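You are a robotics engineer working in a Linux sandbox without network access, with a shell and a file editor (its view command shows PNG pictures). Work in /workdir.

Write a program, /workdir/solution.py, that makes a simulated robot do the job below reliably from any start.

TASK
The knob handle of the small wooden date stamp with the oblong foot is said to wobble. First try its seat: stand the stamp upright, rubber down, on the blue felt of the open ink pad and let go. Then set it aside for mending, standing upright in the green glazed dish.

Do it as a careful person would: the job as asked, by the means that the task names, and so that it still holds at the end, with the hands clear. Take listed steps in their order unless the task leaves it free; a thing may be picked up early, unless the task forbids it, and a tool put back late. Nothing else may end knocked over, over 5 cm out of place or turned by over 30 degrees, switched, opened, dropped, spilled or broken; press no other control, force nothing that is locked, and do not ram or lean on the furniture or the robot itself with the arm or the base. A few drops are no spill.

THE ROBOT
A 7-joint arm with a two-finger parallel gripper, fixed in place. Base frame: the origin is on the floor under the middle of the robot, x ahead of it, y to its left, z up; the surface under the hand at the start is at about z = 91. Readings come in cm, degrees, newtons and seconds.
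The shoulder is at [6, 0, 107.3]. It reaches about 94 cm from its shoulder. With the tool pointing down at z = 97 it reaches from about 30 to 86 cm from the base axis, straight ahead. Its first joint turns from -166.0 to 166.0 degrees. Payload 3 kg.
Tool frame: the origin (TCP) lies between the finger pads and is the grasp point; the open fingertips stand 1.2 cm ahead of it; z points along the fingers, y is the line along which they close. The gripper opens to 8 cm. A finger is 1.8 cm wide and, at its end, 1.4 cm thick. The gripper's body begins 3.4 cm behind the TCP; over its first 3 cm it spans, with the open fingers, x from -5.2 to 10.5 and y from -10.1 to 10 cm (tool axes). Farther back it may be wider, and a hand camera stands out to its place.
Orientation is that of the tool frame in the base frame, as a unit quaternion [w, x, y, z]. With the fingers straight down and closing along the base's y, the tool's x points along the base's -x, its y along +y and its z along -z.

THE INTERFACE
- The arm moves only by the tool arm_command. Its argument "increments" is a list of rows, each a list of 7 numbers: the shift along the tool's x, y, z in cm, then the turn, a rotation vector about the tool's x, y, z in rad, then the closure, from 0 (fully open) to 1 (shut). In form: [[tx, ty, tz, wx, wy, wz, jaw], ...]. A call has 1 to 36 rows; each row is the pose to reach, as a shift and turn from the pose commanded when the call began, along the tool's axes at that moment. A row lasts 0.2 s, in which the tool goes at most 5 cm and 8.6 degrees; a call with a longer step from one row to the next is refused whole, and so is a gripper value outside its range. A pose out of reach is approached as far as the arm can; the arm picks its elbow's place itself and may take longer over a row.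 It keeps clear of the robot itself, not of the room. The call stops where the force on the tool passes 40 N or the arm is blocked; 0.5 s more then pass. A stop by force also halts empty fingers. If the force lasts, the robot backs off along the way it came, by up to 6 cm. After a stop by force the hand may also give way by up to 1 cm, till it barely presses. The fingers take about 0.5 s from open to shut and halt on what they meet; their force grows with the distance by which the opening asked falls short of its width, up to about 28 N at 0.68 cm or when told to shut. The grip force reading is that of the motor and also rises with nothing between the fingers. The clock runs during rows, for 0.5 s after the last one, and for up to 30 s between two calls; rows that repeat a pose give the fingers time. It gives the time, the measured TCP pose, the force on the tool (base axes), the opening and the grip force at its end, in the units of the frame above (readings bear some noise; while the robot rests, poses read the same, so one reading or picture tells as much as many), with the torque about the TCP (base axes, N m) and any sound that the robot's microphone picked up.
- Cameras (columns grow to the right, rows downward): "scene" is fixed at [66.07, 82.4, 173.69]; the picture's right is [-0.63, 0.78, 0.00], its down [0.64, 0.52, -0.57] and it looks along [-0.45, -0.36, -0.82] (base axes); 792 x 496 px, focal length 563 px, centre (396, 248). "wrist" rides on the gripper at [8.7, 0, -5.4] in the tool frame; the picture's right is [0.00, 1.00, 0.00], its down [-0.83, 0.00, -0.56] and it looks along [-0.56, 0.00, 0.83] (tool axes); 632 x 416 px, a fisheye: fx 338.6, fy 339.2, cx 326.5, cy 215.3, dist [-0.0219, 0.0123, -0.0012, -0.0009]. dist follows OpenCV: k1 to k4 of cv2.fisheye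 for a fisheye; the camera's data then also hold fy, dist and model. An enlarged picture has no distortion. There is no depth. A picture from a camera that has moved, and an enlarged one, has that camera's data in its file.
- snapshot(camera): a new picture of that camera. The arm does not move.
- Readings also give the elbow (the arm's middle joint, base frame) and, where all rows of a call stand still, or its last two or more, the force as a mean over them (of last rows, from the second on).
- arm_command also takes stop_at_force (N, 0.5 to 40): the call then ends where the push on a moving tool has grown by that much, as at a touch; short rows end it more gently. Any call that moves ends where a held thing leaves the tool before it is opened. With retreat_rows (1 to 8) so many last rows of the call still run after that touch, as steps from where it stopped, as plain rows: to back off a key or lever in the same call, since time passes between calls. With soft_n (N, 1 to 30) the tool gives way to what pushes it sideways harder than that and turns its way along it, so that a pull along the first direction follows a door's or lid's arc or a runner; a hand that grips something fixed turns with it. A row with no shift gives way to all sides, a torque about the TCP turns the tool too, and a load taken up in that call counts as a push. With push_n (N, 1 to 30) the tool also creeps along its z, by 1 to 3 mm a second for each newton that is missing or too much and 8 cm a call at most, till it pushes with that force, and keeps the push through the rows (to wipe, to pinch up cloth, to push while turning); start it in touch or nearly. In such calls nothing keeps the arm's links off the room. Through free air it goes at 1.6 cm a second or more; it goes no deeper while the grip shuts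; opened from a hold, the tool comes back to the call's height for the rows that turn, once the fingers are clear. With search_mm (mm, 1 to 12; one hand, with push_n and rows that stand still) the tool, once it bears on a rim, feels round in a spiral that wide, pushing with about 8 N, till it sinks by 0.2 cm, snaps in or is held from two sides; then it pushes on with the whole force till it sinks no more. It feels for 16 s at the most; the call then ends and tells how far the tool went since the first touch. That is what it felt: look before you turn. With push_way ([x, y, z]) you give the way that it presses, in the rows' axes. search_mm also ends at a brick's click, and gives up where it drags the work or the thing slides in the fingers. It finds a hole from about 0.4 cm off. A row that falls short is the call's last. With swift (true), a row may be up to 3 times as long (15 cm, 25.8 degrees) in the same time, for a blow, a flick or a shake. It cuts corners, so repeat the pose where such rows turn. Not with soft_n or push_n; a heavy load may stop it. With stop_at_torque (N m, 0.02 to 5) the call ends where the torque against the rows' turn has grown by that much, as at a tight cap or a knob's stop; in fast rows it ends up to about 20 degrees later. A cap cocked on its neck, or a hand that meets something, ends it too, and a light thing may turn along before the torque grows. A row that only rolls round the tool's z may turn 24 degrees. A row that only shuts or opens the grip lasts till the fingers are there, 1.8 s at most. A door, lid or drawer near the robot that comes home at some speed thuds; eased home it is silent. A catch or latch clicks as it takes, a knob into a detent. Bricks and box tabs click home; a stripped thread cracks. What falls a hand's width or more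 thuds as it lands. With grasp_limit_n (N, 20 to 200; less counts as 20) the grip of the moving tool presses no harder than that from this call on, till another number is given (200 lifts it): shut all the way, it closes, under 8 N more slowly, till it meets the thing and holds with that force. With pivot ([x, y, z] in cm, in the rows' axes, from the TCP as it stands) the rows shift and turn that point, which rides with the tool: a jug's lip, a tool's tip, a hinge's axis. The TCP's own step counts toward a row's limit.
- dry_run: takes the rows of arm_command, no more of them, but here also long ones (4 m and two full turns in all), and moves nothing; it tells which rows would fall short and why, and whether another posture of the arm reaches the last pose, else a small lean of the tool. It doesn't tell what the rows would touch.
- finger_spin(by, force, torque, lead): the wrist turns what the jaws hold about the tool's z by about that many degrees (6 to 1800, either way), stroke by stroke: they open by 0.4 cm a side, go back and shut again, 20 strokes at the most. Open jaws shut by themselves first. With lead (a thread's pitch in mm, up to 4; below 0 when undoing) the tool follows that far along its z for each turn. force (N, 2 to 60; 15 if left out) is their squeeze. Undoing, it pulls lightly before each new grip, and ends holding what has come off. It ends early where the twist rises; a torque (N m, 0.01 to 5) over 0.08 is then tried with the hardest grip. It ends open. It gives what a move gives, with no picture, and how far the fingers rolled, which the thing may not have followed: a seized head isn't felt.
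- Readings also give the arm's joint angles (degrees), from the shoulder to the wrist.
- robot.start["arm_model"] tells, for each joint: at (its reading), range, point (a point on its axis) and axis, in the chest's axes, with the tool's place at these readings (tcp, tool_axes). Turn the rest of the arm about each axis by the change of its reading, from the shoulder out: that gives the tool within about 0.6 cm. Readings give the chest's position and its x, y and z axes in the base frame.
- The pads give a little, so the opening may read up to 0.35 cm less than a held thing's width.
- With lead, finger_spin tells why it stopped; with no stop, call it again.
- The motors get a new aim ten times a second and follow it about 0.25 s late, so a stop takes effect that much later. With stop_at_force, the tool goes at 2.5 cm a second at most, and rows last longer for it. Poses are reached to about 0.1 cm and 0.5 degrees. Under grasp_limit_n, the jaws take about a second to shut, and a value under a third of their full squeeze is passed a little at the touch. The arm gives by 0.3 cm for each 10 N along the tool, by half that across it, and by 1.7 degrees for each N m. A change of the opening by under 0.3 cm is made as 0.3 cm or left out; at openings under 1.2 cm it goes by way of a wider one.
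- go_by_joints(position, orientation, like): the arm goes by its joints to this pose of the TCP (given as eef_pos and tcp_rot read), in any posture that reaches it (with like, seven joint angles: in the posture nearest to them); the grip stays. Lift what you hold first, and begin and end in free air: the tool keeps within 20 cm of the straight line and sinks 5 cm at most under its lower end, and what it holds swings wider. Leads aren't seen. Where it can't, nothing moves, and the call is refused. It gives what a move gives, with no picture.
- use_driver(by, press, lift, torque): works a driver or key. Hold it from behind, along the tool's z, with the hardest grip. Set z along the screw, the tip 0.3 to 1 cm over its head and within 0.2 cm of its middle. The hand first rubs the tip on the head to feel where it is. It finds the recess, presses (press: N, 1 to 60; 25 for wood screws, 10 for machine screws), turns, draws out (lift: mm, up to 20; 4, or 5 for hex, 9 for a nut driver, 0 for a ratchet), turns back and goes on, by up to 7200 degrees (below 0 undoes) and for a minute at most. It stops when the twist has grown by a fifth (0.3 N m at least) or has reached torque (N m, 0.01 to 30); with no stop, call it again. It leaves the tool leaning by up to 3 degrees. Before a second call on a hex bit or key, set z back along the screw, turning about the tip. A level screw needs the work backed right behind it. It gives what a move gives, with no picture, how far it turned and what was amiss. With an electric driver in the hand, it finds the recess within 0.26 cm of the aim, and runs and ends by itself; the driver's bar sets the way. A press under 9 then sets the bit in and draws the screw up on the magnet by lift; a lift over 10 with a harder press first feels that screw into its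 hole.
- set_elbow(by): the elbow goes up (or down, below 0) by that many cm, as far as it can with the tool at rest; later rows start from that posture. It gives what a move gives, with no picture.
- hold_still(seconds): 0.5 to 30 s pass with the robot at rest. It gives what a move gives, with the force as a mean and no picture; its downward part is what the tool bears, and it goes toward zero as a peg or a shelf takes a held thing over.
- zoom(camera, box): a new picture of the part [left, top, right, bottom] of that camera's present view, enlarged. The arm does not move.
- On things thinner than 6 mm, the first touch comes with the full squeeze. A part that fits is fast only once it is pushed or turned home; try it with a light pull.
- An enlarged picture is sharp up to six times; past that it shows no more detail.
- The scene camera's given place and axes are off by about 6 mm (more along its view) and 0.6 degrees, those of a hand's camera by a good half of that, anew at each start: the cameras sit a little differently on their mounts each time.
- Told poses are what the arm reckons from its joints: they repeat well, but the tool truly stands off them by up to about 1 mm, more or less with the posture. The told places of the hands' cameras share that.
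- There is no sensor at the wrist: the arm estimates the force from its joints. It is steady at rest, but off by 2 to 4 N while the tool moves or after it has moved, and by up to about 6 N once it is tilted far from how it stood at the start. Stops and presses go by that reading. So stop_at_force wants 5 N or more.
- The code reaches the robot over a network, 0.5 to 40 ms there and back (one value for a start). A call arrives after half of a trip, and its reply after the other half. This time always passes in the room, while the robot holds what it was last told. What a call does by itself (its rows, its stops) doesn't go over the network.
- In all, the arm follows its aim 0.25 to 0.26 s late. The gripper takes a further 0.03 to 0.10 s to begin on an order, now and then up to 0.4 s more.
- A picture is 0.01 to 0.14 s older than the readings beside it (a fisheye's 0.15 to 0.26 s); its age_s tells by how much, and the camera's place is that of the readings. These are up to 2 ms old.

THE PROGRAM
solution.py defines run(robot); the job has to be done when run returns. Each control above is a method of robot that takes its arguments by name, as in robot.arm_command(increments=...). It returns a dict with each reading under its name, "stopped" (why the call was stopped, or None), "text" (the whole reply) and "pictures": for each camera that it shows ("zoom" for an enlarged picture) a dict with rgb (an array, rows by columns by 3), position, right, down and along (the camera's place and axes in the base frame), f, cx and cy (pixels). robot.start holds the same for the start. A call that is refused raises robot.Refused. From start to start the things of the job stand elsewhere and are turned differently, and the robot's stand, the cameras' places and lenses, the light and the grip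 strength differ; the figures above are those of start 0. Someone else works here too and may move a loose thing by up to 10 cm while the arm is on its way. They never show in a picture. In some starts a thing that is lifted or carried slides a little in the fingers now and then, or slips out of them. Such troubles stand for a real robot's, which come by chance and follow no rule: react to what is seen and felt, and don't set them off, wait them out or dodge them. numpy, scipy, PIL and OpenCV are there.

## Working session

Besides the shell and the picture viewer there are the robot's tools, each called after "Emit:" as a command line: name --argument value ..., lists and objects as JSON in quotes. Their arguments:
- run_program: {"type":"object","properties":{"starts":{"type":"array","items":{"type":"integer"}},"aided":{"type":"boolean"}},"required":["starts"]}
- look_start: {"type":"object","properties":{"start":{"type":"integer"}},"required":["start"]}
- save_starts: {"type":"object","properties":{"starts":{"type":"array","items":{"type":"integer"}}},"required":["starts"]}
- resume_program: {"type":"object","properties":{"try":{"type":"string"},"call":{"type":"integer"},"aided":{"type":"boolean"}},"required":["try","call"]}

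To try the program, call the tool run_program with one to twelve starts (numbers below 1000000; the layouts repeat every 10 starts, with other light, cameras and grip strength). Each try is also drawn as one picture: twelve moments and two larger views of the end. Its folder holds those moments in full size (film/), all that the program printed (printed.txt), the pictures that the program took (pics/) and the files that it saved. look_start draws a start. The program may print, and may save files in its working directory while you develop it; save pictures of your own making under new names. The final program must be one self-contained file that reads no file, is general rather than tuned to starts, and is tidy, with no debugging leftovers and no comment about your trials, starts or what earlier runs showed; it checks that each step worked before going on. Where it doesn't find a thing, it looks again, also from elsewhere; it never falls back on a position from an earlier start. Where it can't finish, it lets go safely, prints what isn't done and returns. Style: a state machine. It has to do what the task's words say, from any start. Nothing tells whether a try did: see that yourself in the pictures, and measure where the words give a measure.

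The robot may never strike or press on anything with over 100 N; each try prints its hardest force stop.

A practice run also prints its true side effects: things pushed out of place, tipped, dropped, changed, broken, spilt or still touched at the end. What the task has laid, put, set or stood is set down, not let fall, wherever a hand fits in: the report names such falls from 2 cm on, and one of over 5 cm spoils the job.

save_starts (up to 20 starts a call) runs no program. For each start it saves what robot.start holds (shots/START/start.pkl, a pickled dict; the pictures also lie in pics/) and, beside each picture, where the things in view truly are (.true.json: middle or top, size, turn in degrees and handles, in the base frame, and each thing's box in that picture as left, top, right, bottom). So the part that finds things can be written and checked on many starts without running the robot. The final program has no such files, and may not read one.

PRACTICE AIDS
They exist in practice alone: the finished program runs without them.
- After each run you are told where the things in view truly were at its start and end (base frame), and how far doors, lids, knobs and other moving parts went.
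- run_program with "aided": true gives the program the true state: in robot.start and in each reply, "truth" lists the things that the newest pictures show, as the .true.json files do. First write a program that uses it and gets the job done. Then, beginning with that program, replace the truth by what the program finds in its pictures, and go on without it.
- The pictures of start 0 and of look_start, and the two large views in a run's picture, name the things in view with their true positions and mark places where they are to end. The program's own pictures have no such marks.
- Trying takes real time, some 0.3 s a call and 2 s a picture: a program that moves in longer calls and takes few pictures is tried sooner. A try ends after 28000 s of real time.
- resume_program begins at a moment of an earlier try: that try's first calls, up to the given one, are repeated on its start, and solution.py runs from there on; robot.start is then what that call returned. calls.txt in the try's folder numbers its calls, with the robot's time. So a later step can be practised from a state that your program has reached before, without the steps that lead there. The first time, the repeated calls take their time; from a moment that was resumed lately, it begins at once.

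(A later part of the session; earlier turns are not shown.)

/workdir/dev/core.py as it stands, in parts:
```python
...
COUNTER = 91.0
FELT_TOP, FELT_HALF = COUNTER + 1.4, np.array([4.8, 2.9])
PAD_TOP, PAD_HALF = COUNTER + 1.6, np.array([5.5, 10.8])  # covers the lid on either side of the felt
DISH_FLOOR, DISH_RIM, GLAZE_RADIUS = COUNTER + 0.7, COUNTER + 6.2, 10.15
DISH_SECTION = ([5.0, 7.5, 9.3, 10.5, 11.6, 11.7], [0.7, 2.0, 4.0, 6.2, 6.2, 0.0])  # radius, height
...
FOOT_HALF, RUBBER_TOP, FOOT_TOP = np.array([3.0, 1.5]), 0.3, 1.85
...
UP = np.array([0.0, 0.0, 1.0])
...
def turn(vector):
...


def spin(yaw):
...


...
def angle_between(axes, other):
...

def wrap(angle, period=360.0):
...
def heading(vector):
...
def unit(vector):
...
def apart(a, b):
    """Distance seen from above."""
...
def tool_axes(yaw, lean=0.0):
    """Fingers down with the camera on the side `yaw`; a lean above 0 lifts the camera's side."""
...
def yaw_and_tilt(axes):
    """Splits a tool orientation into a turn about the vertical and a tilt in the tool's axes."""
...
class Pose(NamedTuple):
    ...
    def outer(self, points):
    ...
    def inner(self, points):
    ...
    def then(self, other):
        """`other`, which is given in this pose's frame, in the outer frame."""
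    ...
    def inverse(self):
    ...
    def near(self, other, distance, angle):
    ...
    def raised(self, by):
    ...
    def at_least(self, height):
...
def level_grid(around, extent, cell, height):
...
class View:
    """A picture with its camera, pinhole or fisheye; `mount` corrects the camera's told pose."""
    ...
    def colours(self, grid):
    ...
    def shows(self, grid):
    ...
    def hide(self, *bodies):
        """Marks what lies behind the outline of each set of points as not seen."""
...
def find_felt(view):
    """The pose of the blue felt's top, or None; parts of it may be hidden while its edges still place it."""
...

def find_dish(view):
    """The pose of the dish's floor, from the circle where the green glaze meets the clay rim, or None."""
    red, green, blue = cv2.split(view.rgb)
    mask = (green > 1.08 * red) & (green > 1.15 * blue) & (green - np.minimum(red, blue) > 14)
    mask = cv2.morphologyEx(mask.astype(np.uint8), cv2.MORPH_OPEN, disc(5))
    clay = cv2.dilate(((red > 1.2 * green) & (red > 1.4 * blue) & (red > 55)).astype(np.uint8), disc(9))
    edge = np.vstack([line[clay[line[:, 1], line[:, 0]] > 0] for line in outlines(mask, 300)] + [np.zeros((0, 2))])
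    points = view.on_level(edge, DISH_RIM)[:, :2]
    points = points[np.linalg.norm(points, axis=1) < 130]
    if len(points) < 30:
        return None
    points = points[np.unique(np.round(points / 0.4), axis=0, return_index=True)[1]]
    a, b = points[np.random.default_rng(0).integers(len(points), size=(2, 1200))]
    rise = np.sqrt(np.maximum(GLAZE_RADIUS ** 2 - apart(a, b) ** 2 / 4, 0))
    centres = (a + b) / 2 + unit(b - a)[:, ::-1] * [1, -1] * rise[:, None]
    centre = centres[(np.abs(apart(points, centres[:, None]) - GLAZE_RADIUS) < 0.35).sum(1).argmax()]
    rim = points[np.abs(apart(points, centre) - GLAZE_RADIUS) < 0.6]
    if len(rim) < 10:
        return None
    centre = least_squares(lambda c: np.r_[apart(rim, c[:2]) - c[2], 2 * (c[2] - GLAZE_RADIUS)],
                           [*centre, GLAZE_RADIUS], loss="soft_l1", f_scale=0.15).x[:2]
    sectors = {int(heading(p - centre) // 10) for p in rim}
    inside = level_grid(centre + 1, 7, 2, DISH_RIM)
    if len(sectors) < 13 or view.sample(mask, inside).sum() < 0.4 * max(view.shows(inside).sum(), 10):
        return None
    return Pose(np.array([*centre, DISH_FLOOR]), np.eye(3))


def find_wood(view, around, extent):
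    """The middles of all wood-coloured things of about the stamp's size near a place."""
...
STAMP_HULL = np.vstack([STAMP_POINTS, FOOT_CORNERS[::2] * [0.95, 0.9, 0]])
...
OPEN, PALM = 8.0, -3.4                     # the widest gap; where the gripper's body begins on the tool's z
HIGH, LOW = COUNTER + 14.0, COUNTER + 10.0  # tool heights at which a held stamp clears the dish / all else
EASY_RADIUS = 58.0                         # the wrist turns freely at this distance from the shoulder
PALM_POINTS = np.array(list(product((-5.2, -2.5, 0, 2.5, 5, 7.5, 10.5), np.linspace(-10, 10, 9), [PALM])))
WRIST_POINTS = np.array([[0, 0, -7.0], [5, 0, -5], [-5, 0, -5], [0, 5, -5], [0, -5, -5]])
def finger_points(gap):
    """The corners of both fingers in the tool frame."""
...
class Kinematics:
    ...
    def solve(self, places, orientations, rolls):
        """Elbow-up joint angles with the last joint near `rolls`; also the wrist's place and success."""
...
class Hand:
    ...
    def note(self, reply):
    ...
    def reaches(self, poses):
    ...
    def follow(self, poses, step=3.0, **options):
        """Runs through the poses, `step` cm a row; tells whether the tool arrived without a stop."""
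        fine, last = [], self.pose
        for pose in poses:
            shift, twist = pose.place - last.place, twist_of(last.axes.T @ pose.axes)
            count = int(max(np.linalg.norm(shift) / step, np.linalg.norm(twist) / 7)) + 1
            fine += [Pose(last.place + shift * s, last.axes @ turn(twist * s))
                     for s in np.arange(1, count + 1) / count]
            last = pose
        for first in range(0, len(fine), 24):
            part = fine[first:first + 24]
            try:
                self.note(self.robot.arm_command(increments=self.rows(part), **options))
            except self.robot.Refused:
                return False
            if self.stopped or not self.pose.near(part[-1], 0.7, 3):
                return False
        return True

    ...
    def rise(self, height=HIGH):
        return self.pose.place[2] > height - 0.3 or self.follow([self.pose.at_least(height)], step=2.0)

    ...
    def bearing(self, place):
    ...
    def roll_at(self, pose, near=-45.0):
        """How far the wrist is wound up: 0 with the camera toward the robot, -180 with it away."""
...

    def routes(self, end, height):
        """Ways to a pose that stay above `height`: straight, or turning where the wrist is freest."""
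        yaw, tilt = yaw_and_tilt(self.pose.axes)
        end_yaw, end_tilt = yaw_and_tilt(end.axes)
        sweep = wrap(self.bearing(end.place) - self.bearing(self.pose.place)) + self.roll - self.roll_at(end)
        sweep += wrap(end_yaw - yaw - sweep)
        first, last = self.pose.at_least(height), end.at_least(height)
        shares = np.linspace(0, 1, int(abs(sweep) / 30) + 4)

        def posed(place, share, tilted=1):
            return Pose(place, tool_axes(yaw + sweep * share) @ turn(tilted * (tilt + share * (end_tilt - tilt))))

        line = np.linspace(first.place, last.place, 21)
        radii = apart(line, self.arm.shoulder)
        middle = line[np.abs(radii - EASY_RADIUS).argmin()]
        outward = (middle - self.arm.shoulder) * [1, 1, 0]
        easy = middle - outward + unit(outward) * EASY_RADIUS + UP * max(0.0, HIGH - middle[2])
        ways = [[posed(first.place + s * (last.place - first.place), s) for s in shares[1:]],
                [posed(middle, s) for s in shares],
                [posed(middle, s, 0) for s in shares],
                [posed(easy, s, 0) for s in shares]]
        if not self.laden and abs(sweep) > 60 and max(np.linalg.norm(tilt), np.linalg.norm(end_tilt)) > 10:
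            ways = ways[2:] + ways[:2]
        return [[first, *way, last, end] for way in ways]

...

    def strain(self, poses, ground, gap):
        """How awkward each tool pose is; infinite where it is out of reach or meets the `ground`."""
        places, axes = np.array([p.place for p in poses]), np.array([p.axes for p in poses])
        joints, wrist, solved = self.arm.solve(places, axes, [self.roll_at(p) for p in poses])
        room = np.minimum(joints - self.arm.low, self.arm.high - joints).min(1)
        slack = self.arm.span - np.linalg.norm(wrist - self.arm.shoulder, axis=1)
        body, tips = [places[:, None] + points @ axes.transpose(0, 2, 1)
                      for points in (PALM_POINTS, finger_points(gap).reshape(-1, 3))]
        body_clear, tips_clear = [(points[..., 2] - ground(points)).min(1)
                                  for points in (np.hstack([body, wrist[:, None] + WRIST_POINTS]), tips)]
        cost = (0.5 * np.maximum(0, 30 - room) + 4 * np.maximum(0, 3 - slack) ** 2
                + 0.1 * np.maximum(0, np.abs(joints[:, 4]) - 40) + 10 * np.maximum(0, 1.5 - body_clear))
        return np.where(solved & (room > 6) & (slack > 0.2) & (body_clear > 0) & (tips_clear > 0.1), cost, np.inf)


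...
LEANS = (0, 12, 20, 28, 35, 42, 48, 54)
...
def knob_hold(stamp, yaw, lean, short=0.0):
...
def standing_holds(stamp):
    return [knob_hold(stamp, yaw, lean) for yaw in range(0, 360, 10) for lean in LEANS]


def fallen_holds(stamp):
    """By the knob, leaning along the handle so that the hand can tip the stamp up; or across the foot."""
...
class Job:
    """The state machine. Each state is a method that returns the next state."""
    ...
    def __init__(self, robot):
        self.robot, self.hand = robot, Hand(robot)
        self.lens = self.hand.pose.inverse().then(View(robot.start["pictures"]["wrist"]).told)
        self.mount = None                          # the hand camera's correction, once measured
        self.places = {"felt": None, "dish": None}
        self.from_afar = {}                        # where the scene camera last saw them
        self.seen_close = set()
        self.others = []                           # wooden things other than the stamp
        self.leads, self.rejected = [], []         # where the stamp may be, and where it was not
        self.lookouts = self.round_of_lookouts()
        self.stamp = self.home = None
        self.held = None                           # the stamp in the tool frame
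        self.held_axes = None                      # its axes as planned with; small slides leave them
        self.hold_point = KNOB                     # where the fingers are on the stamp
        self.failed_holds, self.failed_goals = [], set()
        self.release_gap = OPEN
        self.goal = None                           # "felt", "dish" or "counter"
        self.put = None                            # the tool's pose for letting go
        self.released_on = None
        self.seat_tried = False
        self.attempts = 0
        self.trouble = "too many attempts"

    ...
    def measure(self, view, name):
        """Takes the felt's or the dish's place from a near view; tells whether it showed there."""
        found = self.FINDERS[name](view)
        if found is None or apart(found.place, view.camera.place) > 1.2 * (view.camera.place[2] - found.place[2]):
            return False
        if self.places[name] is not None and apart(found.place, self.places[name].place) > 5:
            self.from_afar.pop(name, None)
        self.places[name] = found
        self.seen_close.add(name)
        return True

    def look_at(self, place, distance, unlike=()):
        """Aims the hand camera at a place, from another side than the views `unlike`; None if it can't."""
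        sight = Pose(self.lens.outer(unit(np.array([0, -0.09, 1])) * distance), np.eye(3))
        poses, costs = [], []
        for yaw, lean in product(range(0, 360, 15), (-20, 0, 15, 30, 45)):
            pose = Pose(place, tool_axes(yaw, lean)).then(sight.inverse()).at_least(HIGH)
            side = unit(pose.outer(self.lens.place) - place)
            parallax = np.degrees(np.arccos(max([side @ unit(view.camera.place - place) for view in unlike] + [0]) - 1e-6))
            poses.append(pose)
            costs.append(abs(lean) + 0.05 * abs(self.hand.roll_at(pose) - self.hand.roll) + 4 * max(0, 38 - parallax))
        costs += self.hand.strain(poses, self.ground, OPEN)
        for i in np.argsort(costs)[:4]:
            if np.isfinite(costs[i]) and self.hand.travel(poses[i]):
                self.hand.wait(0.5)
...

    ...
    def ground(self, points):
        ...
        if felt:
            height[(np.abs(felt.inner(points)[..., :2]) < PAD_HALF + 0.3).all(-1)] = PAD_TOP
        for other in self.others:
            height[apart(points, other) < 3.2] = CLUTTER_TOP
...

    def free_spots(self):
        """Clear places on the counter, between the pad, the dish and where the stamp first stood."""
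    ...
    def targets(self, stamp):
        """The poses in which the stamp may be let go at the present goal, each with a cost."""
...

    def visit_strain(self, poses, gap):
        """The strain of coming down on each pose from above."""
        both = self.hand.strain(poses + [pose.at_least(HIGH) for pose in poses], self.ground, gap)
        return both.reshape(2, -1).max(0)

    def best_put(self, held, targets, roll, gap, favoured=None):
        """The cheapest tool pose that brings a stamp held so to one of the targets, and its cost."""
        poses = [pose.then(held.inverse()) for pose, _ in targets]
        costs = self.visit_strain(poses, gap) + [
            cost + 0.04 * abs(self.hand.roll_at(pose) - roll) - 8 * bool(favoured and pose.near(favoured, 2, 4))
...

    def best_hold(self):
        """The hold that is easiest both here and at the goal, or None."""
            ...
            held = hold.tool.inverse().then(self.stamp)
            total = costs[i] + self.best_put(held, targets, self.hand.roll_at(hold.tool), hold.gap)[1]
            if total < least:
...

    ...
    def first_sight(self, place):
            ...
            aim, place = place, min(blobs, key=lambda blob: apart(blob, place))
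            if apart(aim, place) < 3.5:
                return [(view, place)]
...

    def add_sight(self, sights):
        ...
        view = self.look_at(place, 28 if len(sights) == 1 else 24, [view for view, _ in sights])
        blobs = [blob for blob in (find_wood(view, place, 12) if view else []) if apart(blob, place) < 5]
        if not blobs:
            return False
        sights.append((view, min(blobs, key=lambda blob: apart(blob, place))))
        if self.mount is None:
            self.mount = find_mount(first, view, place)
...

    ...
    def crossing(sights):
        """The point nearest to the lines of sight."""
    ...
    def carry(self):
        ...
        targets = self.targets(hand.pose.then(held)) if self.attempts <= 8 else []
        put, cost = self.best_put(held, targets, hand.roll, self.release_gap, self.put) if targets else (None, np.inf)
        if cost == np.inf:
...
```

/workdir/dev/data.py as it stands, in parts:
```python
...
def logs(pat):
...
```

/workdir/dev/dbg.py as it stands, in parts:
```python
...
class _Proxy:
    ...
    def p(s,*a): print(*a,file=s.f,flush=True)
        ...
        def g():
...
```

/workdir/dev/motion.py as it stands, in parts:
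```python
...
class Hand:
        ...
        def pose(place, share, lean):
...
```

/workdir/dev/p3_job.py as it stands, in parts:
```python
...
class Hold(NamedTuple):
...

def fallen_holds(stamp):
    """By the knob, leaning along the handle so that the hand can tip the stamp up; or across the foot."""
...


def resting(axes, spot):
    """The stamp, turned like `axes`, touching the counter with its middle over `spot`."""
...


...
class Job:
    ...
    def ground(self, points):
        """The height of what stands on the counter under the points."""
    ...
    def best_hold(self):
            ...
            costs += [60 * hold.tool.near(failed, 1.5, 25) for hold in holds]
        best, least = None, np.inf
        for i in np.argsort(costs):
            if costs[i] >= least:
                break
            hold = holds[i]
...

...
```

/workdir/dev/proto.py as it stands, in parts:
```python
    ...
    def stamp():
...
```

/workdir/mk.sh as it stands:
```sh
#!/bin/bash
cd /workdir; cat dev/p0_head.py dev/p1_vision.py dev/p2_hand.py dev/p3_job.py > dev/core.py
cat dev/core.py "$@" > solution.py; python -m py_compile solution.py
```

View /workdir/dev/a.png

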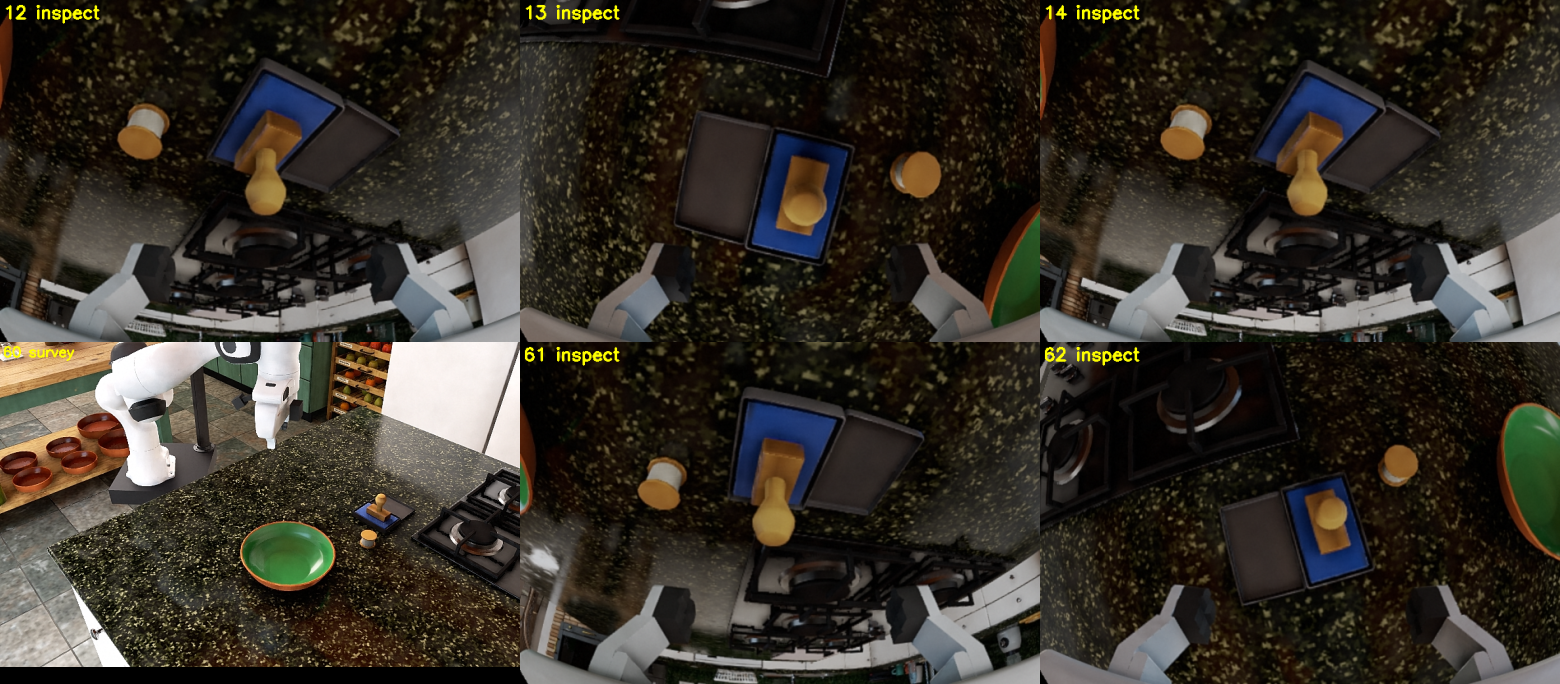

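Emit:
run_program --starts '[7]' --aided true

```text
start 7: the program ran to its end; ended at 42 s after 9 calls; force stops 0; side effects: none; picture: runs/010_start7/film.png
truly, at the start (base frame, cm): date stamp middle [47.9, 40.1, 94.5], turned 152.0 degrees; ink pad top [49.3, 77.2, 92.4], turned 46.0 degrees; quince bowl top [69.9, 53.4, 91.7], turned 4.0 degrees
truly, at the end (base frame, cm): date stamp middle [47.9, 40.1, 94.5], turned 152.0 degrees; ink pad top [49.3, 77.2, 92.4], turned 46.0 degrees; quince bowl top [69.9, 53.4, 91.7], turned 4.0 degrees; green glazed dish middle [69.9, 53.4, 94.1], turned 4.0 degrees; ink pad middle [46.8, 79.7, 91.8], turned 46.0 degrees; wick reel middle [59.5, 73.7, 92.5], turned -45.0 degrees
truly, parts that move: platter drawer slides from 0 (shut) to 470 (open) mm: 0 at the start, 0 to 0 on the way, 0 at the end
[ True] [  61.5   34.1    0.    81.2    0.    29.7 -180. ] [  58.2   34.2    4.2   81.1   -3.9   29.8 -177.9] [0. 0. 0.] 0.2 5.3 None clock: 5.3 eef_pos: [45.0, 72.02, 108.0] tcp_rot: [-0.155, 0
[ True] [ 49.6  -4.2  -0.  122.2  -0.   62.   -0. ] [ 54.   -4.4  -4.3 122.3  -0.3  61.8   0.3] [-0.  -0.   0.1] 0.2 4.9 None clock: 10.2 eef_pos: [39.98, 39.99, 108.06] tcp_rot: [0.001,
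[ True] [  40.3   39.    -0.    70.4   -8.1   41.3 -164.6] [  39.3   39.     1.4   70.4   -9.4   41.4 -164.3] [ 0. -0.  0.] 0.3 4.6 None clock: 14.8 eef_pos: [70.01, 52.98, 108.01] tcp_rot: [-0.065
[ True] [ 10.5  -0.1  -0.  117.3  -0.   62.8 -60. ] [ 13.6  -0.2  -3.2 117.5   0.1  62.5 -60.2] [ 0. -0. -0.] 0.3 3.2 None clock: 18.0 eef_pos: [60.0, 9.99, 107.96] tcp_rot: [0.002, -
[ True] [  60.8   48.2    0.    66.9    0.    19.9 -180. ] [  62.    48.3   -1.6   66.7    1.9   20.  -180.9] [-0.  0.  0.] 0.1 3.6 None clock: 21.6 eef_pos: [48.98, 77.05, 105.0] tcp_rot: [-0.193,
[ True] [ 50.  -18.3  -0.  139.7  16.2  63.6  66.6] [ 49.6 -18.3   0.5 139.8  16.3  63.5  66.4] [ 0. -0. -0.] 0.1 6.6 None clock: 28.2 eef_pos: [30.03, 34.98, 105.97] tcp_rot: [-0.127
[ True] [  89.1   39.2   -0.    65.1  -12.2   59.1 -143.2] [  87.5   39.3    2.6   65.   -14.    59.2 -142.7] [-0.1 -0.  -0. ] 0.3 5.6 None clock: 33.8 eef_pos: [9.93, 79.99, 107.95] tcp_rot: [-0.083,
[ True] [  54.   -17.3   -0.   155.3    0.     7.  -180. ] [  55.9  -17.4   -2.5  155.3   -3.7    7.2 -177.2] [-0. -0.  0.] 0.2 3.3 None clock: 37.1 eef_pos: [34.95, 39.95, 105.05] tcp_rot: [-0.135
[ True] [ 54.  -15.7  -0.  145.9   0.   29.7  -0. ] [ 52.5 -15.6   1.7 145.9   0.4  29.8  -0.2] [-0.  0.  0.] 0.2 4.9 None clock: 42.0 eef_pos: [34.96, 40.02, 105.0] tcp_rot: [0.155,
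```

```bash
cd /workdir; python - <<'E'
def edit(fn):
    global s,f
    f=fn; s=open(fn).read()
def rep(a,b):
    global s
    assert s.count(a)==1,a
    s=s.replace(a,b)
def save(): open(f,'w').write(s)
edit('dev/p2_hand.py')
a=s.index("    def routes("); b=s.index("    def strain(")
s=s[:a]+'''    def straight_way(self, end, height):
        """Up to `height`, across in a line while turning the way that the wrist can, and down to `end`."""
        yaw, tilt = yaw_and_tilt(self.pose.axes)
        end_yaw, end_tilt = yaw_and_tilt(end.axes)
        sweep = wrap(self.bearing(end.place) - self.bearing(self.pose.place)) + self.roll - self.roll_at(end)
        sweep += wrap(end_yaw - yaw - sweep)
        first, last = self.pose.at_least(height), end.at_least(height)
        return [Pose(first.place + share * (last.place - first.place),
                     tool_axes(yaw + share * sweep) @ turn(tilt + share * (end_tilt - tilt)))
                for share in np.linspace(0, 1, int(abs(sweep) / 30) + 4)] + [end]

    def staging(self, pose):
        """A pose turned like this one, high and near enough to begin or end a move by the joints."""
        lowest = min(pose.outer(PALM_POINTS)[:, 2].min(), pose.place[2] - (7.0 if self.laden else 1.5))
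        outward = (pose.place - self.arm.shoulder) * [1, 1, 0]
        inward = -unit(outward) * max(0.0, np.linalg.norm(outward) - 72)
        return Pose(pose.place + inward + UP * max(0.0, SWING_HEIGHT - lowest), pose.axes)

    def swing(self, end, height):
        """Goes to a pose by the joints, which also brings the elbow back up; tells whether the tool arrived."""
        start, finish = self.staging(self.pose), self.staging(end)
        joints, _, solved = self.arm.solve(finish.place[None], finish.axes[None], [self.roll_at(finish)])
        if not (solved[0] and self.follow([self.pose.at_least(height), start])):
            return False
        x, y, z, w = Rotation.from_matrix(finish.axes).as_quat().tolist()
        try:
            self.note(self.robot.go_by_joints(position=finish.place.tolist(), orientation=[w, x, y, z],
                                              like=joints[0].tolist()))
        except self.robot.Refused:
            return False
        return not self.stopped and self.follow([end.at_least(height), end])

    def travel(self, end, height=HIGH):
        """Goes to a pose: straight with a load or for a small turn, else by the joints. Tells whether it arrived."""
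        if self.laden or (angle_between(self.pose.axes, end.axes) < 35 and abs(self.joints[2]) < 20):
            way = self.straight_way(end, height)
            if self.reaches(way):
                return self.follow(way)
        return self.swing(end, height)

'''+s[b:]
rep("EASY_RADIUS = 58.0                         # the wrist turns freely at this distance from the shoulder\n","SWING_HEIGHT = COUNTER + 15.0              # a move by the joints may sink by 5 cm from here\nEASY_RADIUS = 58.0                         # the hand can take most poses this far from the shoulder\n")
rep('''        fine, last = [], self.pose
''','''        if all(self.pose.near(pose, 0.15, 0.5) for pose in poses):
            return True
        fine, last = [], self.pose
''')
rep('''        return self.pose.place[2] > height - 0.3 or self.follow([self.pose.at_least(height)], step=2.0)''','''        return self.follow([self.pose.at_least(height)], step=2.0)''')
rep('''    def strain(self, poses, ground, gap):
        """How awkward each tool pose is; infinite where it is out of reach or meets the `ground`."""''','''    def strain(self, poses, ground, gap, margin=0.0):
        """How awkward each tool pose is; infinite where it is out of reach or the hand meets the `ground`."""''')
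rep('''        return np.where(solved & (room > 6) & (slack > 0.2) & (body_clear > 0) & (tips_clear > 0.1), cost, np.inf)''',
'''        fits = (room > 6 + 8 * margin) & (slack > 0.2 + margin / 2) & (body_clear > margin) & (tips_clear > 0.1)
        return np.where(solved & fits, cost, np.inf)''')
save()

edit('dev/p0_head.py')
rep("PAD_TOP, PAD_HALF = COUNTER + 1.6, np.array([5.5, 10.8])  # covers the lid on either side of the felt\n","PAD_TOP, PAD_HALF = COUNTER + 1.6, np.array([5.5, 3.6])  # the case; its open lid lies beside it and is as large\n")
save()

edit('dev/p1_vision.py')
rep('''def find_dish(view):''','''def find_lid(view, felt):
    """The direction from the felt to the open lid, which is smooth where the counter is speckled; None if unclear."""
    roughness = []
    for side in (1, -1):
        grid = felt.outer(level_grid((0, 0), 1, 0.04, 0.0) * [4.0, 2.0, 0] + [0, 2 * side * PAD_HALF[1], -0.8])
        grey, shown = np.log(view.colours(grid)[..., 1] + 20), view.shows(grid)
        if shown.mean() < 0.6:
            return None
        roughness.append(np.median(np.abs(grey - cv2.GaussianBlur(grey, (0, 0), 3))[shown]))
    return felt.axes[:, 1] * np.sign(roughness[1] - roughness[0]) if max(roughness) > 2.5 * min(roughness) else None


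def find_dish(view):''')
save()

edit('dev/p3_job.py')
rep('''    return [knob_hold(stamp, yaw, lean) for yaw in range(0, 360, 10) for lean in LEANS]''','''    return [knob_hold(stamp, yaw, lean, short) for yaw in range(0, 360, 10) for lean in LEANS
            for short in (0, 0.4)[:1 + (lean > 20)]]''')
rep('''        self.from_afar = {} ''','''        self.lid = np.zeros(3)                     # the direction from the felt to the pad's lid, once seen
        self.from_afar = {} ''')
rep('''        self.seen_close.add(name)
''','''        self.seen_close.add(name)
        lid = find_lid(view, found) if name == "felt" else None
        self.lid = self.lid if lid is None else lid
''')
rep('''            height[(np.abs(felt.inner(points)[..., :2]) < PAD_HALF + 0.3).all(-1)] = PAD_TOP
''','''            on_pad = felt.inner(points)[..., :2]
            lid_side = on_pad[..., 1] * np.sign(self.lid @ felt.axes[:, 1]) > -PAD_HALF[1] - 0.3
            height[lid_side & (np.abs(on_pad) < PAD_HALF * [1, 3] + 0.3).all(-1)] = PAD_TOP
''')
rep("(-20, 0, 15, 30, 45)):","(-20, 0, 15, 30, 45, 60)):")
rep('''            poses.append(pose)
            costs.append(abs(lean) + 0.05 * abs(self.hand.roll_at(pose) - self.hand.roll) + 4 * max(0, 38 - parallax))
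''','''            slant = np.degrees(np.arccos(side[2]))
            poses.append(pose)
            costs.append(0.5 * abs(lean) + 0.05 * abs(self.hand.roll_at(pose) - self.hand.roll)
                         + 2 * max(0, slant - 35) + 4 * max(0, 38 - parallax))
''')
rep('''    def visit_strain(self, poses, gap):''','''    def visit_strain(self, poses, gap, margin=0.0):''')
rep("for pose in poses], self.ground, gap)","for pose in poses], self.ground, gap, margin)")
rep('''    def best_put(self, held, targets, roll, gap, favoured=None):''','''    def best_put(self, held, targets, roll, gap, margin, favoured=None):''')
rep("costs = self.visit_strain(poses, gap) + [","costs = self.visit_strain(poses, gap, margin) + [")
rep("self.hand.roll_at(hold.tool), hold.gap)[1]","self.hand.roll_at(hold.tool), hold.gap, 0.0)[1]")
rep("hand.roll, self.release_gap, self.put) if targets","hand.roll, self.release_gap, -0.4, self.put) if targets")
rep('''        blobs = [blob for blob in (find_wood(view, place, 12) if view else []) if apart(blob, place) < 5]
        if not blobs:
            return False
        sights.append((view, min(blobs, key=lambda blob: apart(blob, place))))
''','''        blobs = find_wood(view, place, 14) if view else []
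        misses = [np.linalg.norm((self.crossing(sights + [(view, blob)]) - place - UP) * [1, 1, 0.7]) for blob in blobs]
        if not blobs or min(misses) > 3.5:
            return False
        sights.append((view, blobs[np.argmin(misses)]))
''')
rep("if apart(aim, place) < 3.5:","if apart(aim, place) < 5:")
save()
E
./mk.sh dev/dbg.py
cat > dev/off.py <<'E'
import sys,time;sys.path.insert(0,'dev')
from core import *
import pickle,types
from data import *
np.set_printoptions(precision=2,suppress=True,linewidth=200)
def job(s):
    d=pickle.load(open(f'/workdir/shots/{s}/start.pkl','rb'))
    J=Job(types.SimpleNamespace(start=d,Refused=Exception));return J
def lay(J,felt,fyaw,dish,home,reel=None,lid=None):
    J.places={'felt':Pose(np.array([*felt,FELT_TOP]),spin(fyaw)),'dish':Pose(np.array([*dish,DISH_FLOOR]),np.eye(3))}
    J.home=np.array([*home,COUNTER]);J.others=[np.array([*reel,93.8])] if reel else []
    if lid: J.lid=spin(fyaw)[:,1]*lid
def desc(J,h):
    if h is None: return None
    held=h.tool.inverse().then(J.stamp);p,c=J.best_put(held,J.targets(J.stamp),J.hand.roll_at(h.tool),h.gap,0.)
    return f"w{h.width} z{h.tool.place[2]:.1f} lean{yaw_and_tilt(h.tool.axes)[1][:2].round()} roll{J.hand.roll_at(h.tool):.0f} -> {p.place} lean{yaw_and_tilt(p.axes)[1][:2].round()} roll{J.hand.roll_at(p):.0f} tilt{p.then(held).tilt:.0f} c{c:.0f}"
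if __name__=='__main__':
    J=job(11);lay(J,(0.2,69.4),2,(56.2,35.7),(34.2,32.8),(49.1,64.1))
    J.stamp=Pose(np.array([7.43,61.39,92.32]),spin(-6)@turn([-89,0,0]));J.goal='counter'
    for lid in (0,1):
        J.lid=spin(2)[:,1]*lid
        H=fallen_holds(J.stamp);T=J.targets(J.stamp);print(len(H),len(T),J.free_spots())
        print([(h.width,round(h.tool.place[2],1),J.visit_strain([h.tool],h.gap)[0].round()) for h in H if h.width>4][:8])
        t=time.time();print(desc(J,J.best_hold()),time.time()-t)
    n=0
    for e in logs('009*'):
        if e['cam']=='wrist' and 'ink padT' in e['T'] and 'ink pad' in e['T']:
            v=View(e['pic']);v.hide(*Pose(*e['pose']).outer(finger_points(e['gap'])));f=find_felt(v)
            if f and e['gap']>5 and apart(f.place,v.camera.place)<1.2*(v.camera.place[2]-92.4):
                l=find_lid(v,f);print('-' if l is None else '+' if l@(np.array(e['T']['ink pad']['centre'])-e['T']['ink padT']['top'])>0 else 'X',end='')
E
python dev/off.py
```

```text
59 363 [(array([12.44, 56.22, 91.9 ]), np.float64(2.0461675085896793)), (array([17.72, 56.92, 92.06]), np.float64(2.294143001392236)), (array([22.2 , 54.22, 92.01]), np.float64(3.8414424367097717))]
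[(np.float64(6.0), np.float64(93.0), np.float64(inf)), (np.float64(6.0), np.float64(93.5), np.float64(inf)), (np.float64(6.0), np.float64(93.9), np.float64(inf)), (np.float64(6.0), np.float64(93.0), np.float64(inf)), (np.float64(6.0), np.float64(93.5), np.float64(inf)), (np.float64(6.0), np.float64(93.9), np.float64(0.0)), (np.float64(6.0), np.float64(93.0), np.float64(inf)), (np.float64(6.0), np.float64(93.5), np.float64(inf))]
w6.0 z93.9 lean[0. 0.] roll5 -> [11.7  54.7  94.11] lean[0. 2.] roll20 tilt91 c110 0.7940607070922852
59 371 [(array([12.44, 56.22, 91.9 ]), np.float64(2.0461675085896793)), (array([17.72, 56.92, 92.06]), np.float64(2.294143001392236)), (array([22.2 , 54.22, 92.01]), np.float64(3.8414424367097717))]
[(np.float64(6.0), np.float64(93.0), np.float64(0.0)), (np.float64(6.0), np.float64(93.5), np.float64(0.0)), (np.float64(6.0), np.float64(93.9), np.float64(0.0)), (np.float64(6.0), np.float64(93.0), np.float64(0.0)), (np.float64(6.0), np.float64(93.5), np.float64(0.0)), (np.float64(6.0), np.float64(93.9), np.float64(0.0)), (np.float64(6.0), np.float64(93.0), np.float64(0.0)), (np.float64(6.0), np.float64(93.5), np.float64(0.0))]
w6.0 z93.0 lean[0. 0.] roll5 -> [11.69 54.68 93.21] lean[0. 2.] roll20 tilt91 c110 6.246901035308838
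++-+++++++++++++++
```

```bash
cd /workdir; python - <<'E'
s=open('dev/p3_job.py').read()
a='''        best, least = None, np.inf
        for i in np.argsort(costs):
            if costs[i] >= least:
'''
assert a in s
s=s.replace(a,'''        best, least, cheapest = None, np.inf, min(cost for _, cost in targets)
        for i in np.argsort(costs):
            if costs[i] + cheapest + 3 >= least:
''')
open('dev/p3_job.py','w').write(s)
E
./mk.sh dev/dbg.py
cat > dev/mc.py <<'E'
import sys;sys.path.insert(0,'dev')
from off import *
LAY={0:((2.0,72.4),-171,(57.4,41.7),(33.7,47.2),(25,66.7)),1:((.2,69.4),3,(56.2,35.7),(34.2,32.8),(49.1,64.1)),2:((49.6,75.9),65,(73.8,53.2),(34.6,40.9),(57.8,62.4)),
3:((16,54.1),-101,(67.5,38.5),(37.7,29.5),(51.9,66)),4:((34.2,69.8),-125,(58,19.9),(45.8,42),None),5:((46,48.8),1,(66.2,-13),(51.6,8.7),(62.4,15)),6:((21.9,74.6),-15,(70.8,41.9),(40.6,43.6),(52.5,53.6)),
7:((49.3,77.2),46,(69.9,53.4),(47.9,40.1),(59.5,73.7)),8:((12.5,89.4),173,(38.5,46.5),(15.1,63.6),(33.9,79.3))}
if __name__=='__main__':
  rng=np.random.default_rng(int(sys.argv[1]));t0=time.time();n=0;bad=0
  while time.time()-t0<float(sys.argv[2]):
    k=rng.choice(list(LAY));J=job(k);lay(J,*LAY[k],lid=1)
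    f,d=J.places['felt'].place,J.places['dish'].place
    a,b=(J.home,f) if rng.random()<.5 else (f,d)
    p=a+(b-a)*np.clip(rng.uniform(-.1,1.1),0,1)+spin(rng.uniform(0,360))@[rng.uniform(2,10),0,0]
    tip=[[91,0,0],[0,113,0],[0,0,0]][rng.choice(3,p=[.55,.3,.15])]
    st=resting(spin(rng.uniform(0,360))@turn(tip),p);where='counter'
    if apart(p,d)<9: st=resting(st.axes,d+(p-d)*.25).raised(.7);where='dish'
    else:
        pts=st.outer(STAMP_HULL);g=J.ground(pts)
        if (g>COUNTER+.01).all() and g.max()<93: st=st.raised(1.45);where='pad'
        elif (pts[:,2]<g-.05).any(): continue
    J.stamp=st;J.goal='counter' if st.tilt>8 else 'dish' if a is f else 'felt'
    t=time.time();h=J.best_hold();n+=1
    if h is None and J.goal!='counter': J.goal='counter';h=J.best_hold();where+='*'
    if h is None or len(sys.argv)>3 or '*' in where: print(k,where,f"tilt{st.tilt:.0f} r{apart(p,J.hand.arm.shoulder):.0f} dishd{apart(p,d):.0f} head{wrap(heading(st.axes[:,2])-J.hand.bearing(p)):.0f}",desc(J,h),f"{time.time()-t:.0f}s")
    bad+=h is None
  print(n,bad)
E
export OMP_NUM_THREADS=1; python dev/mc.py 1 200 > /tmp/a & python dev/mc.py 2 70 v; wait; cat /tmp/a
```

```text
2 counter tilt91 r52 dishd40 head9 w2.7 z92.7 lean[  0. -15.] roll-189 -> [36.93 46.73 96.56] lean[-0. 76.] roll-49 tilt0 c9 7s
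6 counter tilt91 r69 dishd41 head-87 w2.7 z92.7 lean[  0. -15.] roll-95 -> [36.   51.26 96.56] lean[ 0. 76.] roll-58 tilt0 c7 3s
6 counter tilt91 r63 dishd36 head-177 w2.7 z92.7 lean[  0. -15.] roll-3 -> [37.55 48.8  96.56] lean[-0. 76.] roll-46 tilt0 c5 1s
4 counter tilt113 r56 dishd24 head-95 w2.7 z92.8 lean[-0. 38.] roll92 -> [45.06 42.42 97.53] lean[  0. -48.] roll-103 tilt27 c28 7s
1 counter tilt113 r54 dishd19 head70 w2.7 z92.8 lean[-0. 38.] roll-67 -> [32.11 49.33 97.53] lean[  0. -48.] roll-100 tilt27 c24 6s
2 counter tilt113 r89 dishd16 head98 None 0s
8 counter tilt91 r73 dishd33 head-164 w2.7 z92.7 lean[  0. -15.] roll-17 -> [16.75 62.33 96.56] lean[-0. 76.] roll-77 tilt0 c11 3s
7 counter tilt91 r67 dishd29 head-171 w2.7 z92.7 lean[ -0. -15.] roll-10 -> [47.83 40.33 96.56] lean[-0. 76.] roll-63 tilt0 c9 1s
7 counter tilt0 r78 dishd14 head-49 w2.7 z96.5 lean[-0. 20.] roll-121 -> [69.9 53.4 97.2] lean[-0. 20.] roll-170 tilt0 c3 0s
0 counter tilt113 r82 dishd70 head-90 None 0s
6 counter tilt91 r55 dishd29 head-145 w2.7 z92.7 lean[  0. -15.] roll-36 -> [41.39 46.15 96.56] lean[ 0. 76.] roll-71 tilt0 c5 1s
3 counter tilt91 r43 dishd34 head-137 w2.7 z92.4 lean[0. 0.] roll-46 -> [40.32 39.65 96.66] lean[-0. 78.] roll-43 tilt13 c12 2s
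4 counter tilt113 r59 dishd33 head48 w2.7 z92.8 lean[ 0. 38.] roll-46 -> [44.19 44.74 97.53] lean[ -0. -48.] roll-93 tilt27 c23 5s
6 pad tilt113 r83 dishd61 head-55 w3.0 z97.6 lean[-0. 36.] roll-125 -> [33.92 53.73 96.18] lean[ 0. 36.] roll-100 tilt113 c116 1s
8 counter tilt0 r67 dishd36 head-87 w2.7 z96.5 lean[-0. 42.] roll-103 -> [12.5 89.4 97.9] lean[ 0. 42.] roll-171 tilt0 c6 3s
7 counter tilt91 r60 dishd30 head-157 w2.7 z92.7 lean[  0. -15.] roll-24 -> [47.86 40.34 96.56] lean[ 0. 76.] roll-54 tilt0 c6 1s
6 counter tilt113 r68 dishd48 head-40 w3.0 z96.2 lean[0. 0.] roll40 -> [35.4  50.9  96.18] lean[-0.  0.] roll49 tilt113 c111 5s
6 counter tilt91 r63 dishd20 head-80 w2.7 z92.9 lean[-0. 12.] roll-102 -> [45.46 43.22 96.66] lean[ 0. 90.] roll-58 tilt13 c21 2s
4 counter tilt113 r69 dishd38 head-64 w2.7 z92.6 lean[-0. 38.] roll62 -> [43.04 46.97 97.36] lean[ -0. -48.] roll-98 tilt27 c30 6s
6 counter tilt0 r68 dishd45 head-68 w2.7 z96.5 lean[0. 0.] roll88 -> [21.9 74.6 97.9] lean[0. 0.] roll-12 tilt0 c8 1s
7 counter tilt91 r56 dishd28 head160 w2.7 z92.7 lean[ -0. -15.] roll21 -> [48.14 40.08 96.56] lean[-0. 76.] roll49 tilt0 c5 1s
1 dish tilt91 r65 dishd8 head-105 w6.0 z94.8 lean[0. 0.] roll-79 -> [31.35 49.72 94.11] lean[-0. -0.] roll-94 tilt91 c113 1s
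1 counter tilt0 r66 dishd57 head-88 w2.7 z96.5 lean[0. 0.] roll88 -> [ 0.2 69.4 97.9] lean[0. 0.] roll-1 tilt0 c4 0s
6 counter tilt91 r67 dishd38 head135 w2.7 z92.7 lean[ -0. -15.] roll47 -> [37.85 48.55 96.56] lean[ 0. 76.] roll59 tilt0 c5 1s
5 pad tilt113 r66 dishd72 head39 w3.0 z97.6 lean[0. 0.] roll-39 -> [50.17 30.19 96.18] lean[0. 0.] roll-41 tilt113 c113 3s
2 dish tilt113 r89 dishd4 head121 None 0s
5 counter tilt91 r50 dishd29 head-51 w2.7 z92.9 lean[  0. -15.] roll-132 -> [54.35 22.96 96.62] lean[-0. 76.] roll-59 tilt0 c8 5s
4 counter tilt91 r65 dishd34 head95 w2.7 z92.4 lean[0. 0.] roll87 -> [45.26 42.59 96.66] lean[-0. 78.] roll60 tilt13 c12 3s
28 3
2 dish tilt91 r84 dishd2 head-86 None 0s
8 pad tilt91 r89 dishd48 head-49 None 0s
6 dish tilt91 r82 dishd5 head-163 None 0s
7 dish tilt113 r92 dishd9 head110 None 0s
7 counter tilt91 r81 dishd23 head-83 None 0s
73 5
```

```bash
cd /workdir; python - <<'E'
s=open('dev/p3_job.py').read()
a=s.index("def fallen_holds"); b=s.index("def resting")
s=s[:a]+'''def foot_holds(stamp):
    """By the upper edge of a lying stamp's foot: across its sides, or between rubber and wood."""
    level = int(abs(stamp.axes[2, 1]) < abs(stamp.axes[2, 0]))
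    upward = stamp.axes[:, 1 - level] * np.sign(stamp.axes[2, 1 - level])
    edge = stamp.outer(UP * (FOOT_TOP + RUBBER_TOP / 2) / 2) + upward * FOOT_HALF[1 - level]
    grips = [(edge, stamp.axes[:, level], 2 * FOOT_HALF[level], 10)]
    grips += [(edge + end * stamp.axes[:, 0], stamp.axes[:, 2], FOOT_TOP, 25) for end in ((0,) if level else (-2.3, 2.3))]
    holds = []
    for (place, across, width, cost), side, lean, cant, depth in product(
            grips, (1, -1), (-12, 0, 12, 24, 36, 46), (0, -12, 12), (0.8, 0.3, -0.1)):
        down = unit(across * across[2] - UP)
        axes = np.column_stack([np.cross(across * side, down), across * side, down]) @ turn([cant, 0, 0]) @ turn([0, lean, 0])
        holds.append(Hold(Pose(place - upward * depth, axes), width, min(OPEN, width + 2.8),
                          cost + 0.3 * abs(lean) + 2 * abs(cant) - 5 * depth))
    return holds


def fallen_holds(stamp):
    """By the knob, leaning along the handle so that the hand can tip the stamp up; or by the foot."""
    along = heading(stamp.axes[:, 2])
    yaws = range(0, 360, 30) if stamp.tilt < 35 else along + np.array([0, 180, 15, -15, 165, 195])
    holds = [knob_hold(stamp, yaw, lean, short)._replace(
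        gap=5.5, cost=0.1 * abs(lean) + 10 * short + abs(wrap(yaw - along, 180)) * (stamp.tilt >= 35))
        for yaw in yaws for lean in (-15, 0, 12, 24, 32, 38, 43) for short in (0, 0.25, 0.5)]
    holds += foot_holds(stamp) if stamp.tilt > 50 else []
    return [hold for hold in holds if hold.tool.inner(stamp.outer(STAMP_HULL))[:, 2].min() > PALM + 0.3]


'''+s[b:]
open('dev/p3_job.py','w').write(s)
E
./mk.sh dev/dbg.py; export OMP_NUM_THREADS=1; python dev/mc.py 1 240 > /tmp/a & python dev/mc.py 2 240; wait; cat /tmp/a
```

```text
2 dish tilt113 r89 dishd4 head121 None 0s
44 1
2 dish tilt91 r84 dishd2 head-86 None 0s
32 1
```

Emit:
run_program --starts '[2,7,11,12,13,14,15,16,17,18]' --aided true

```text
start 2: the program ran to its end; ended at 103 s after 79 calls; force stops 0; side effects: none; picture: runs/011_start2/film.png
truly, at the start (base frame, cm): date stamp middle [34.6, 40.9, 94.5], turned 69.0 degrees; ink pad top [49.6, 75.9, 92.4], turned 65.0 degrees; quince bowl top [73.8, 53.2, 91.7], turned 155.0 degrees
truly, at the end (base frame, cm): date stamp middle [73.9, 53.2, 95.2], turned -147.0 degrees; ink pad top [49.6, 75.9, 92.4], turned 65.0 degrees; quince bowl top [73.8, 53.2, 91.7], turned 155.0 degrees; green glazed dish middle [73.8, 53.2, 94.1], turned 155.0 degrees; wick reel middle [57.8, 62.4, 92.5], turned -45.0 degrees
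Done: the stamp stood free on the felt and now stands in the dish.

start 7: the program ran to its end; ended at 101 s after 79 calls; force stops 0; side effects: none; picture: runs/011_start7/film.png
truly, at the start (base frame, cm): date stamp middle [47.9, 40.1, 94.5], turned 152.0 degrees; ink pad top [49.3, 77.2, 92.4], turned 46.0 degrees; quince bowl top [69.9, 53.4, 91.7], turned 4.0 degrees
truly, at the end (base frame, cm): date stamp middle [70.0, 53.5, 95.2], turned -165.0 degrees; ink pad top [49.3, 77.2, 92.4], turned 46.0 degrees; quince bowl top [69.9, 53.4, 91.7], turned 4.0 degrees; green glazed dish middle [69.9, 53.4, 94.1], turned 4.0 degrees; wick reel middle [59.5, 73.7, 92.5], turned -45.0 degrees; ink pad middle [46.7, 79.7, 91.8], turned 46.0 degrees; platter drawer middle [82.7, 42.9, 77.6], slid to 0.0 (shut 0.0, open 47.0)
truly, parts that move: platter drawer slides from 0 (shut) to 470 (open) mm: 0 at the start, 0 to 0 on the way, 0 at the end
Done: the stamp stood free on the felt and now stands in the dish.

start 11: the program ran to its end; ended at 519 s after 397 calls; force stops 0; side effects: none; picture: runs/011_start11/film.png
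truly, at the start (base frame, cm): date stamp middle [34.2, 32.8, 94.5], turned 140.0 degrees; ink pad top [0.2, 69.4, 92.4], turned 3.0 degrees; quince bowl top [56.2, 35.7, 91.7], turned 66.0 degrees; green glazed dish middle [56.2, 35.7, 94.1], turned 66.0 degrees; wick reel middle [49.1, 64.1, 92.5], turned -45.0 degrees
truly, at the end (base frame, cm): date stamp middle [55.8, 35.4, 95.2], turned 121.0 degrees; ink pad top [0.4, 69.4, 92.4], turned 3.0 degrees; quince bowl top [56.2, 35.7, 91.7], turned 66.0 degrees; green glazed dish middle [56.2, 35.7, 94.1], turned 66.0 degrees; wick reel middle [49.1, 64.1, 92.5], turned -45.0 degrees
The stamp slipped out of the fingers; looking for it.
The stamp slipped out of the fingers; looking for it.
The stamp slipped out of the fingers; looking for it.
The stamp slipped out of the fingers; looking for it.
The stamp slipped out of the fingers; looking for it.
The stamp slipped out of the fingers; looking for it.
The stamp slipped out of the fingers; looking for it.
The stamp slipped out of the fingers; looking for it.
The stamp slipped out of the fingers; looking for it.
Done: the stamp stood free on the felt and now stands in the dish.

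start 12: the program ran to its end; ended at 110 s after 83 calls; force stops 0; side effects: none; picture: runs/011_start12/film.png
truly, at the start (base frame, cm): date stamp middle [34.6, 40.9, 94.5], turned 69.0 degrees; ink pad top [49.6, 75.9, 92.4], turned 65.0 degrees; quince bowl top [73.8, 53.2, 91.7], turned 155.0 degrees; wick reel middle [57.8, 62.4, 92.5], turned -45.0 degrees
truly, at the end (base frame, cm): date stamp middle [74.0, 53.2, 95.2], turned -146.0 degrees; ink pad top [49.6, 75.8, 92.4], turned 64.0 degrees; quince bowl top [73.8, 53.2, 91.7], turned 155.0 degrees; green glazed dish middle [73.8, 53.2, 94.1], turned 155.0 degrees; wick reel middle [57.8, 62.4, 92.5], turned -45.0 degrees
Done: the stamp stood free on the felt and now stands in the dish.

start 13: the program ran to its end; ended at 100 s after 92 calls; force stops 0; side effects: none; picture: runs/011_start13/film.png
truly, at the start (base frame, cm): date stamp middle [37.7, 29.5, 94.5], turned 120.0 degrees; ink pad top [15.9, 54.1, 92.4], turned -101.0 degrees; quince bowl top [67.5, 38.6, 91.7], turned 108.0 degrees; green glazed dish middle [67.5, 38.6, 94.1], turned 108.0 degrees
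truly, at the end (base frame, cm): date stamp middle [66.9, 37.6, 95.2], turned 42.0 degrees; ink pad top [16.0, 54.0, 92.4], turned -101.0 degrees; quince bowl top [67.5, 38.6, 91.7], turned 108.0 degrees; green glazed dish middle [67.5, 38.6, 94.1], turned 108.0 degrees; wick reel middle [51.9, 66.1, 92.5], turned -45.0 degrees
The stamp slipped out of the fingers; looking for it.
Done: the stamp stood free on the felt and now stands in the dish.

start 14: the program ran to its end; ended at 79 s after 72 calls; force stops 0; side effects: none; picture: runs/011_start14/film.png
truly, at the start (base frame, cm): date stamp middle [45.8, 42.0, 94.5], turned 96.0 degrees; ink pad top [34.1, 69.8, 92.4], turned -125.0 degrees; quince bowl top [58.0, 20.0, 91.7], turned 150.0 degrees; ink pad middle [37.1, 67.7, 91.8], turned -125.0 degrees
truly, at the end (base frame, cm): date stamp middle [57.7, 19.1, 95.2], turned 5.0 degrees; ink pad top [34.1, 69.8, 92.4], turned -125.0 degrees; quince bowl top [58.0, 20.0, 91.7], turned 150.0 degrees; green glazed dish middle [58.0, 20.0, 94.1], turned 150.0 degrees
Done: the stamp stood free on the felt and now stands in the dish.

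start 15: the program ran to its end; ended at 494 s after 413 calls; force stops 0; side effects: none; picture: runs/011_start15/film.png
truly, at the start (base frame, cm): date stamp middle [51.6, 8.7, 94.5], turned 116.0 degrees; ink pad top [46.0, 48.8, 92.4], turned 1.0 degrees; quince bowl top [66.2, -13.0, 91.7], turned 122.0 degrees; wick reel middle [62.4, 15.0, 92.5], turned -90.0 degrees; ink pad middle [45.9, 52.4, 91.8], turned 1.0 degrees
truly, at the end (base frame, cm): date stamp middle [65.7, -13.4, 95.2], turned -58.0 degrees; ink pad top [46.1, 49.0, 92.4], turned 2.0 degrees; quince bowl top [66.2, -13.0, 91.7], turned 122.0 degrees; green glazed dish middle [66.2, -13.0, 94.1], turned 122.0 degrees; wick reel middle [62.4, 15.0, 92.5], turned -90.0 degrees
The stamp slipped out of the fingers; looking for it.
The stamp slipped out of the fingers; looking for it.
The stamp slipped out of the fingers; looking for it.
The stamp slipped out of the fingers; looking for it.
The stamp slipped out of the fingers; looking for it.
The stamp slipped out of the fingers; looking for it.
The stamp slipped out of the fingers; looking for it.
Done: the stamp stood free on the felt and now stands in the dish.

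start 16: the program ran to its end; ended at 89 s after 75 calls; force stops 0; side effects: none; picture: runs/011_start16/film.png
truly, at the start (base frame, cm): date stamp middle [40.6, 43.6, 94.5], turned -157.0 degrees; ink pad top [21.9, 74.6, 92.4], turned -15.0 degrees; quince bowl top [70.8, 41.9, 91.7], turned -82.0 degrees; wick reel middle [52.5, 53.6, 92.5], turned -45.0 degrees
truly, at the end (base frame, cm): date stamp middle [70.5, 41.2, 95.2], turned 26.0 degrees; quince bowl top [70.8, 41.9, 91.7], turned -82.0 degrees; green glazed dish middle [70.8, 41.9, 94.1], turned -82.0 degrees; wick reel middle [52.5, 53.6, 92.5], turned -45.0 degrees
Done: the stamp stood free on the felt and now stands in the dish.

start 17: the program ran to its end; ended at 99 s after 79 calls; force stops 0; side effects: none; picture: runs/011_start17/film.png
truly, at the start (base frame, cm): date stamp middle [47.9, 40.1, 94.5], turned 152.0 degrees; ink pad top [49.3, 77.2, 92.4], turned 46.0 degrees; quince bowl top [69.9, 53.4, 91.7], turned 4.0 degrees
truly, at the end (base frame, cm): date stamp middle [70.2, 53.6, 95.2], turned -165.0 degrees; ink pad top [49.3, 77.2, 92.4], turned 46.0 degrees; quince bowl top [69.9, 53.4, 91.7], turned 4.0 degrees; green glazed dish middle [69.9, 53.4, 94.1], turned 4.0 degrees; wick reel middle [59.5, 73.7, 92.5], turned -45.0 degrees
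Done: the stamp stood free on the felt and now stands in the dish.

start 18: the program ran to its end; ended at 145 s after 117 calls; force stops 0; side effects: none; picture: runs/011_start18/film.png
truly, at the start (base frame, cm): date stamp middle [15.0, 63.6, 94.5], turned -29.0 degrees; ink pad top [12.4, 89.4, 92.4], turned 173.0 degrees; quince bowl top [38.5, 46.5, 91.7], turned 66.0 degrees
truly, at the end (base frame, cm): date stamp middle [39.1, 46.1, 95.2], turned -137.0 degrees; ink pad top [12.2, 89.5, 92.4], turned 173.0 degrees; quince bowl top [38.5, 46.5, 91.7], turned 66.0 degrees; green glazed dish middle [38.5, 46.5, 94.1], turned 66.0 degrees; wick reel middle [33.8, 79.3, 92.5], turned -45.0 degrees
Done: the stamp stood free on the felt and now stands in the dish.
```

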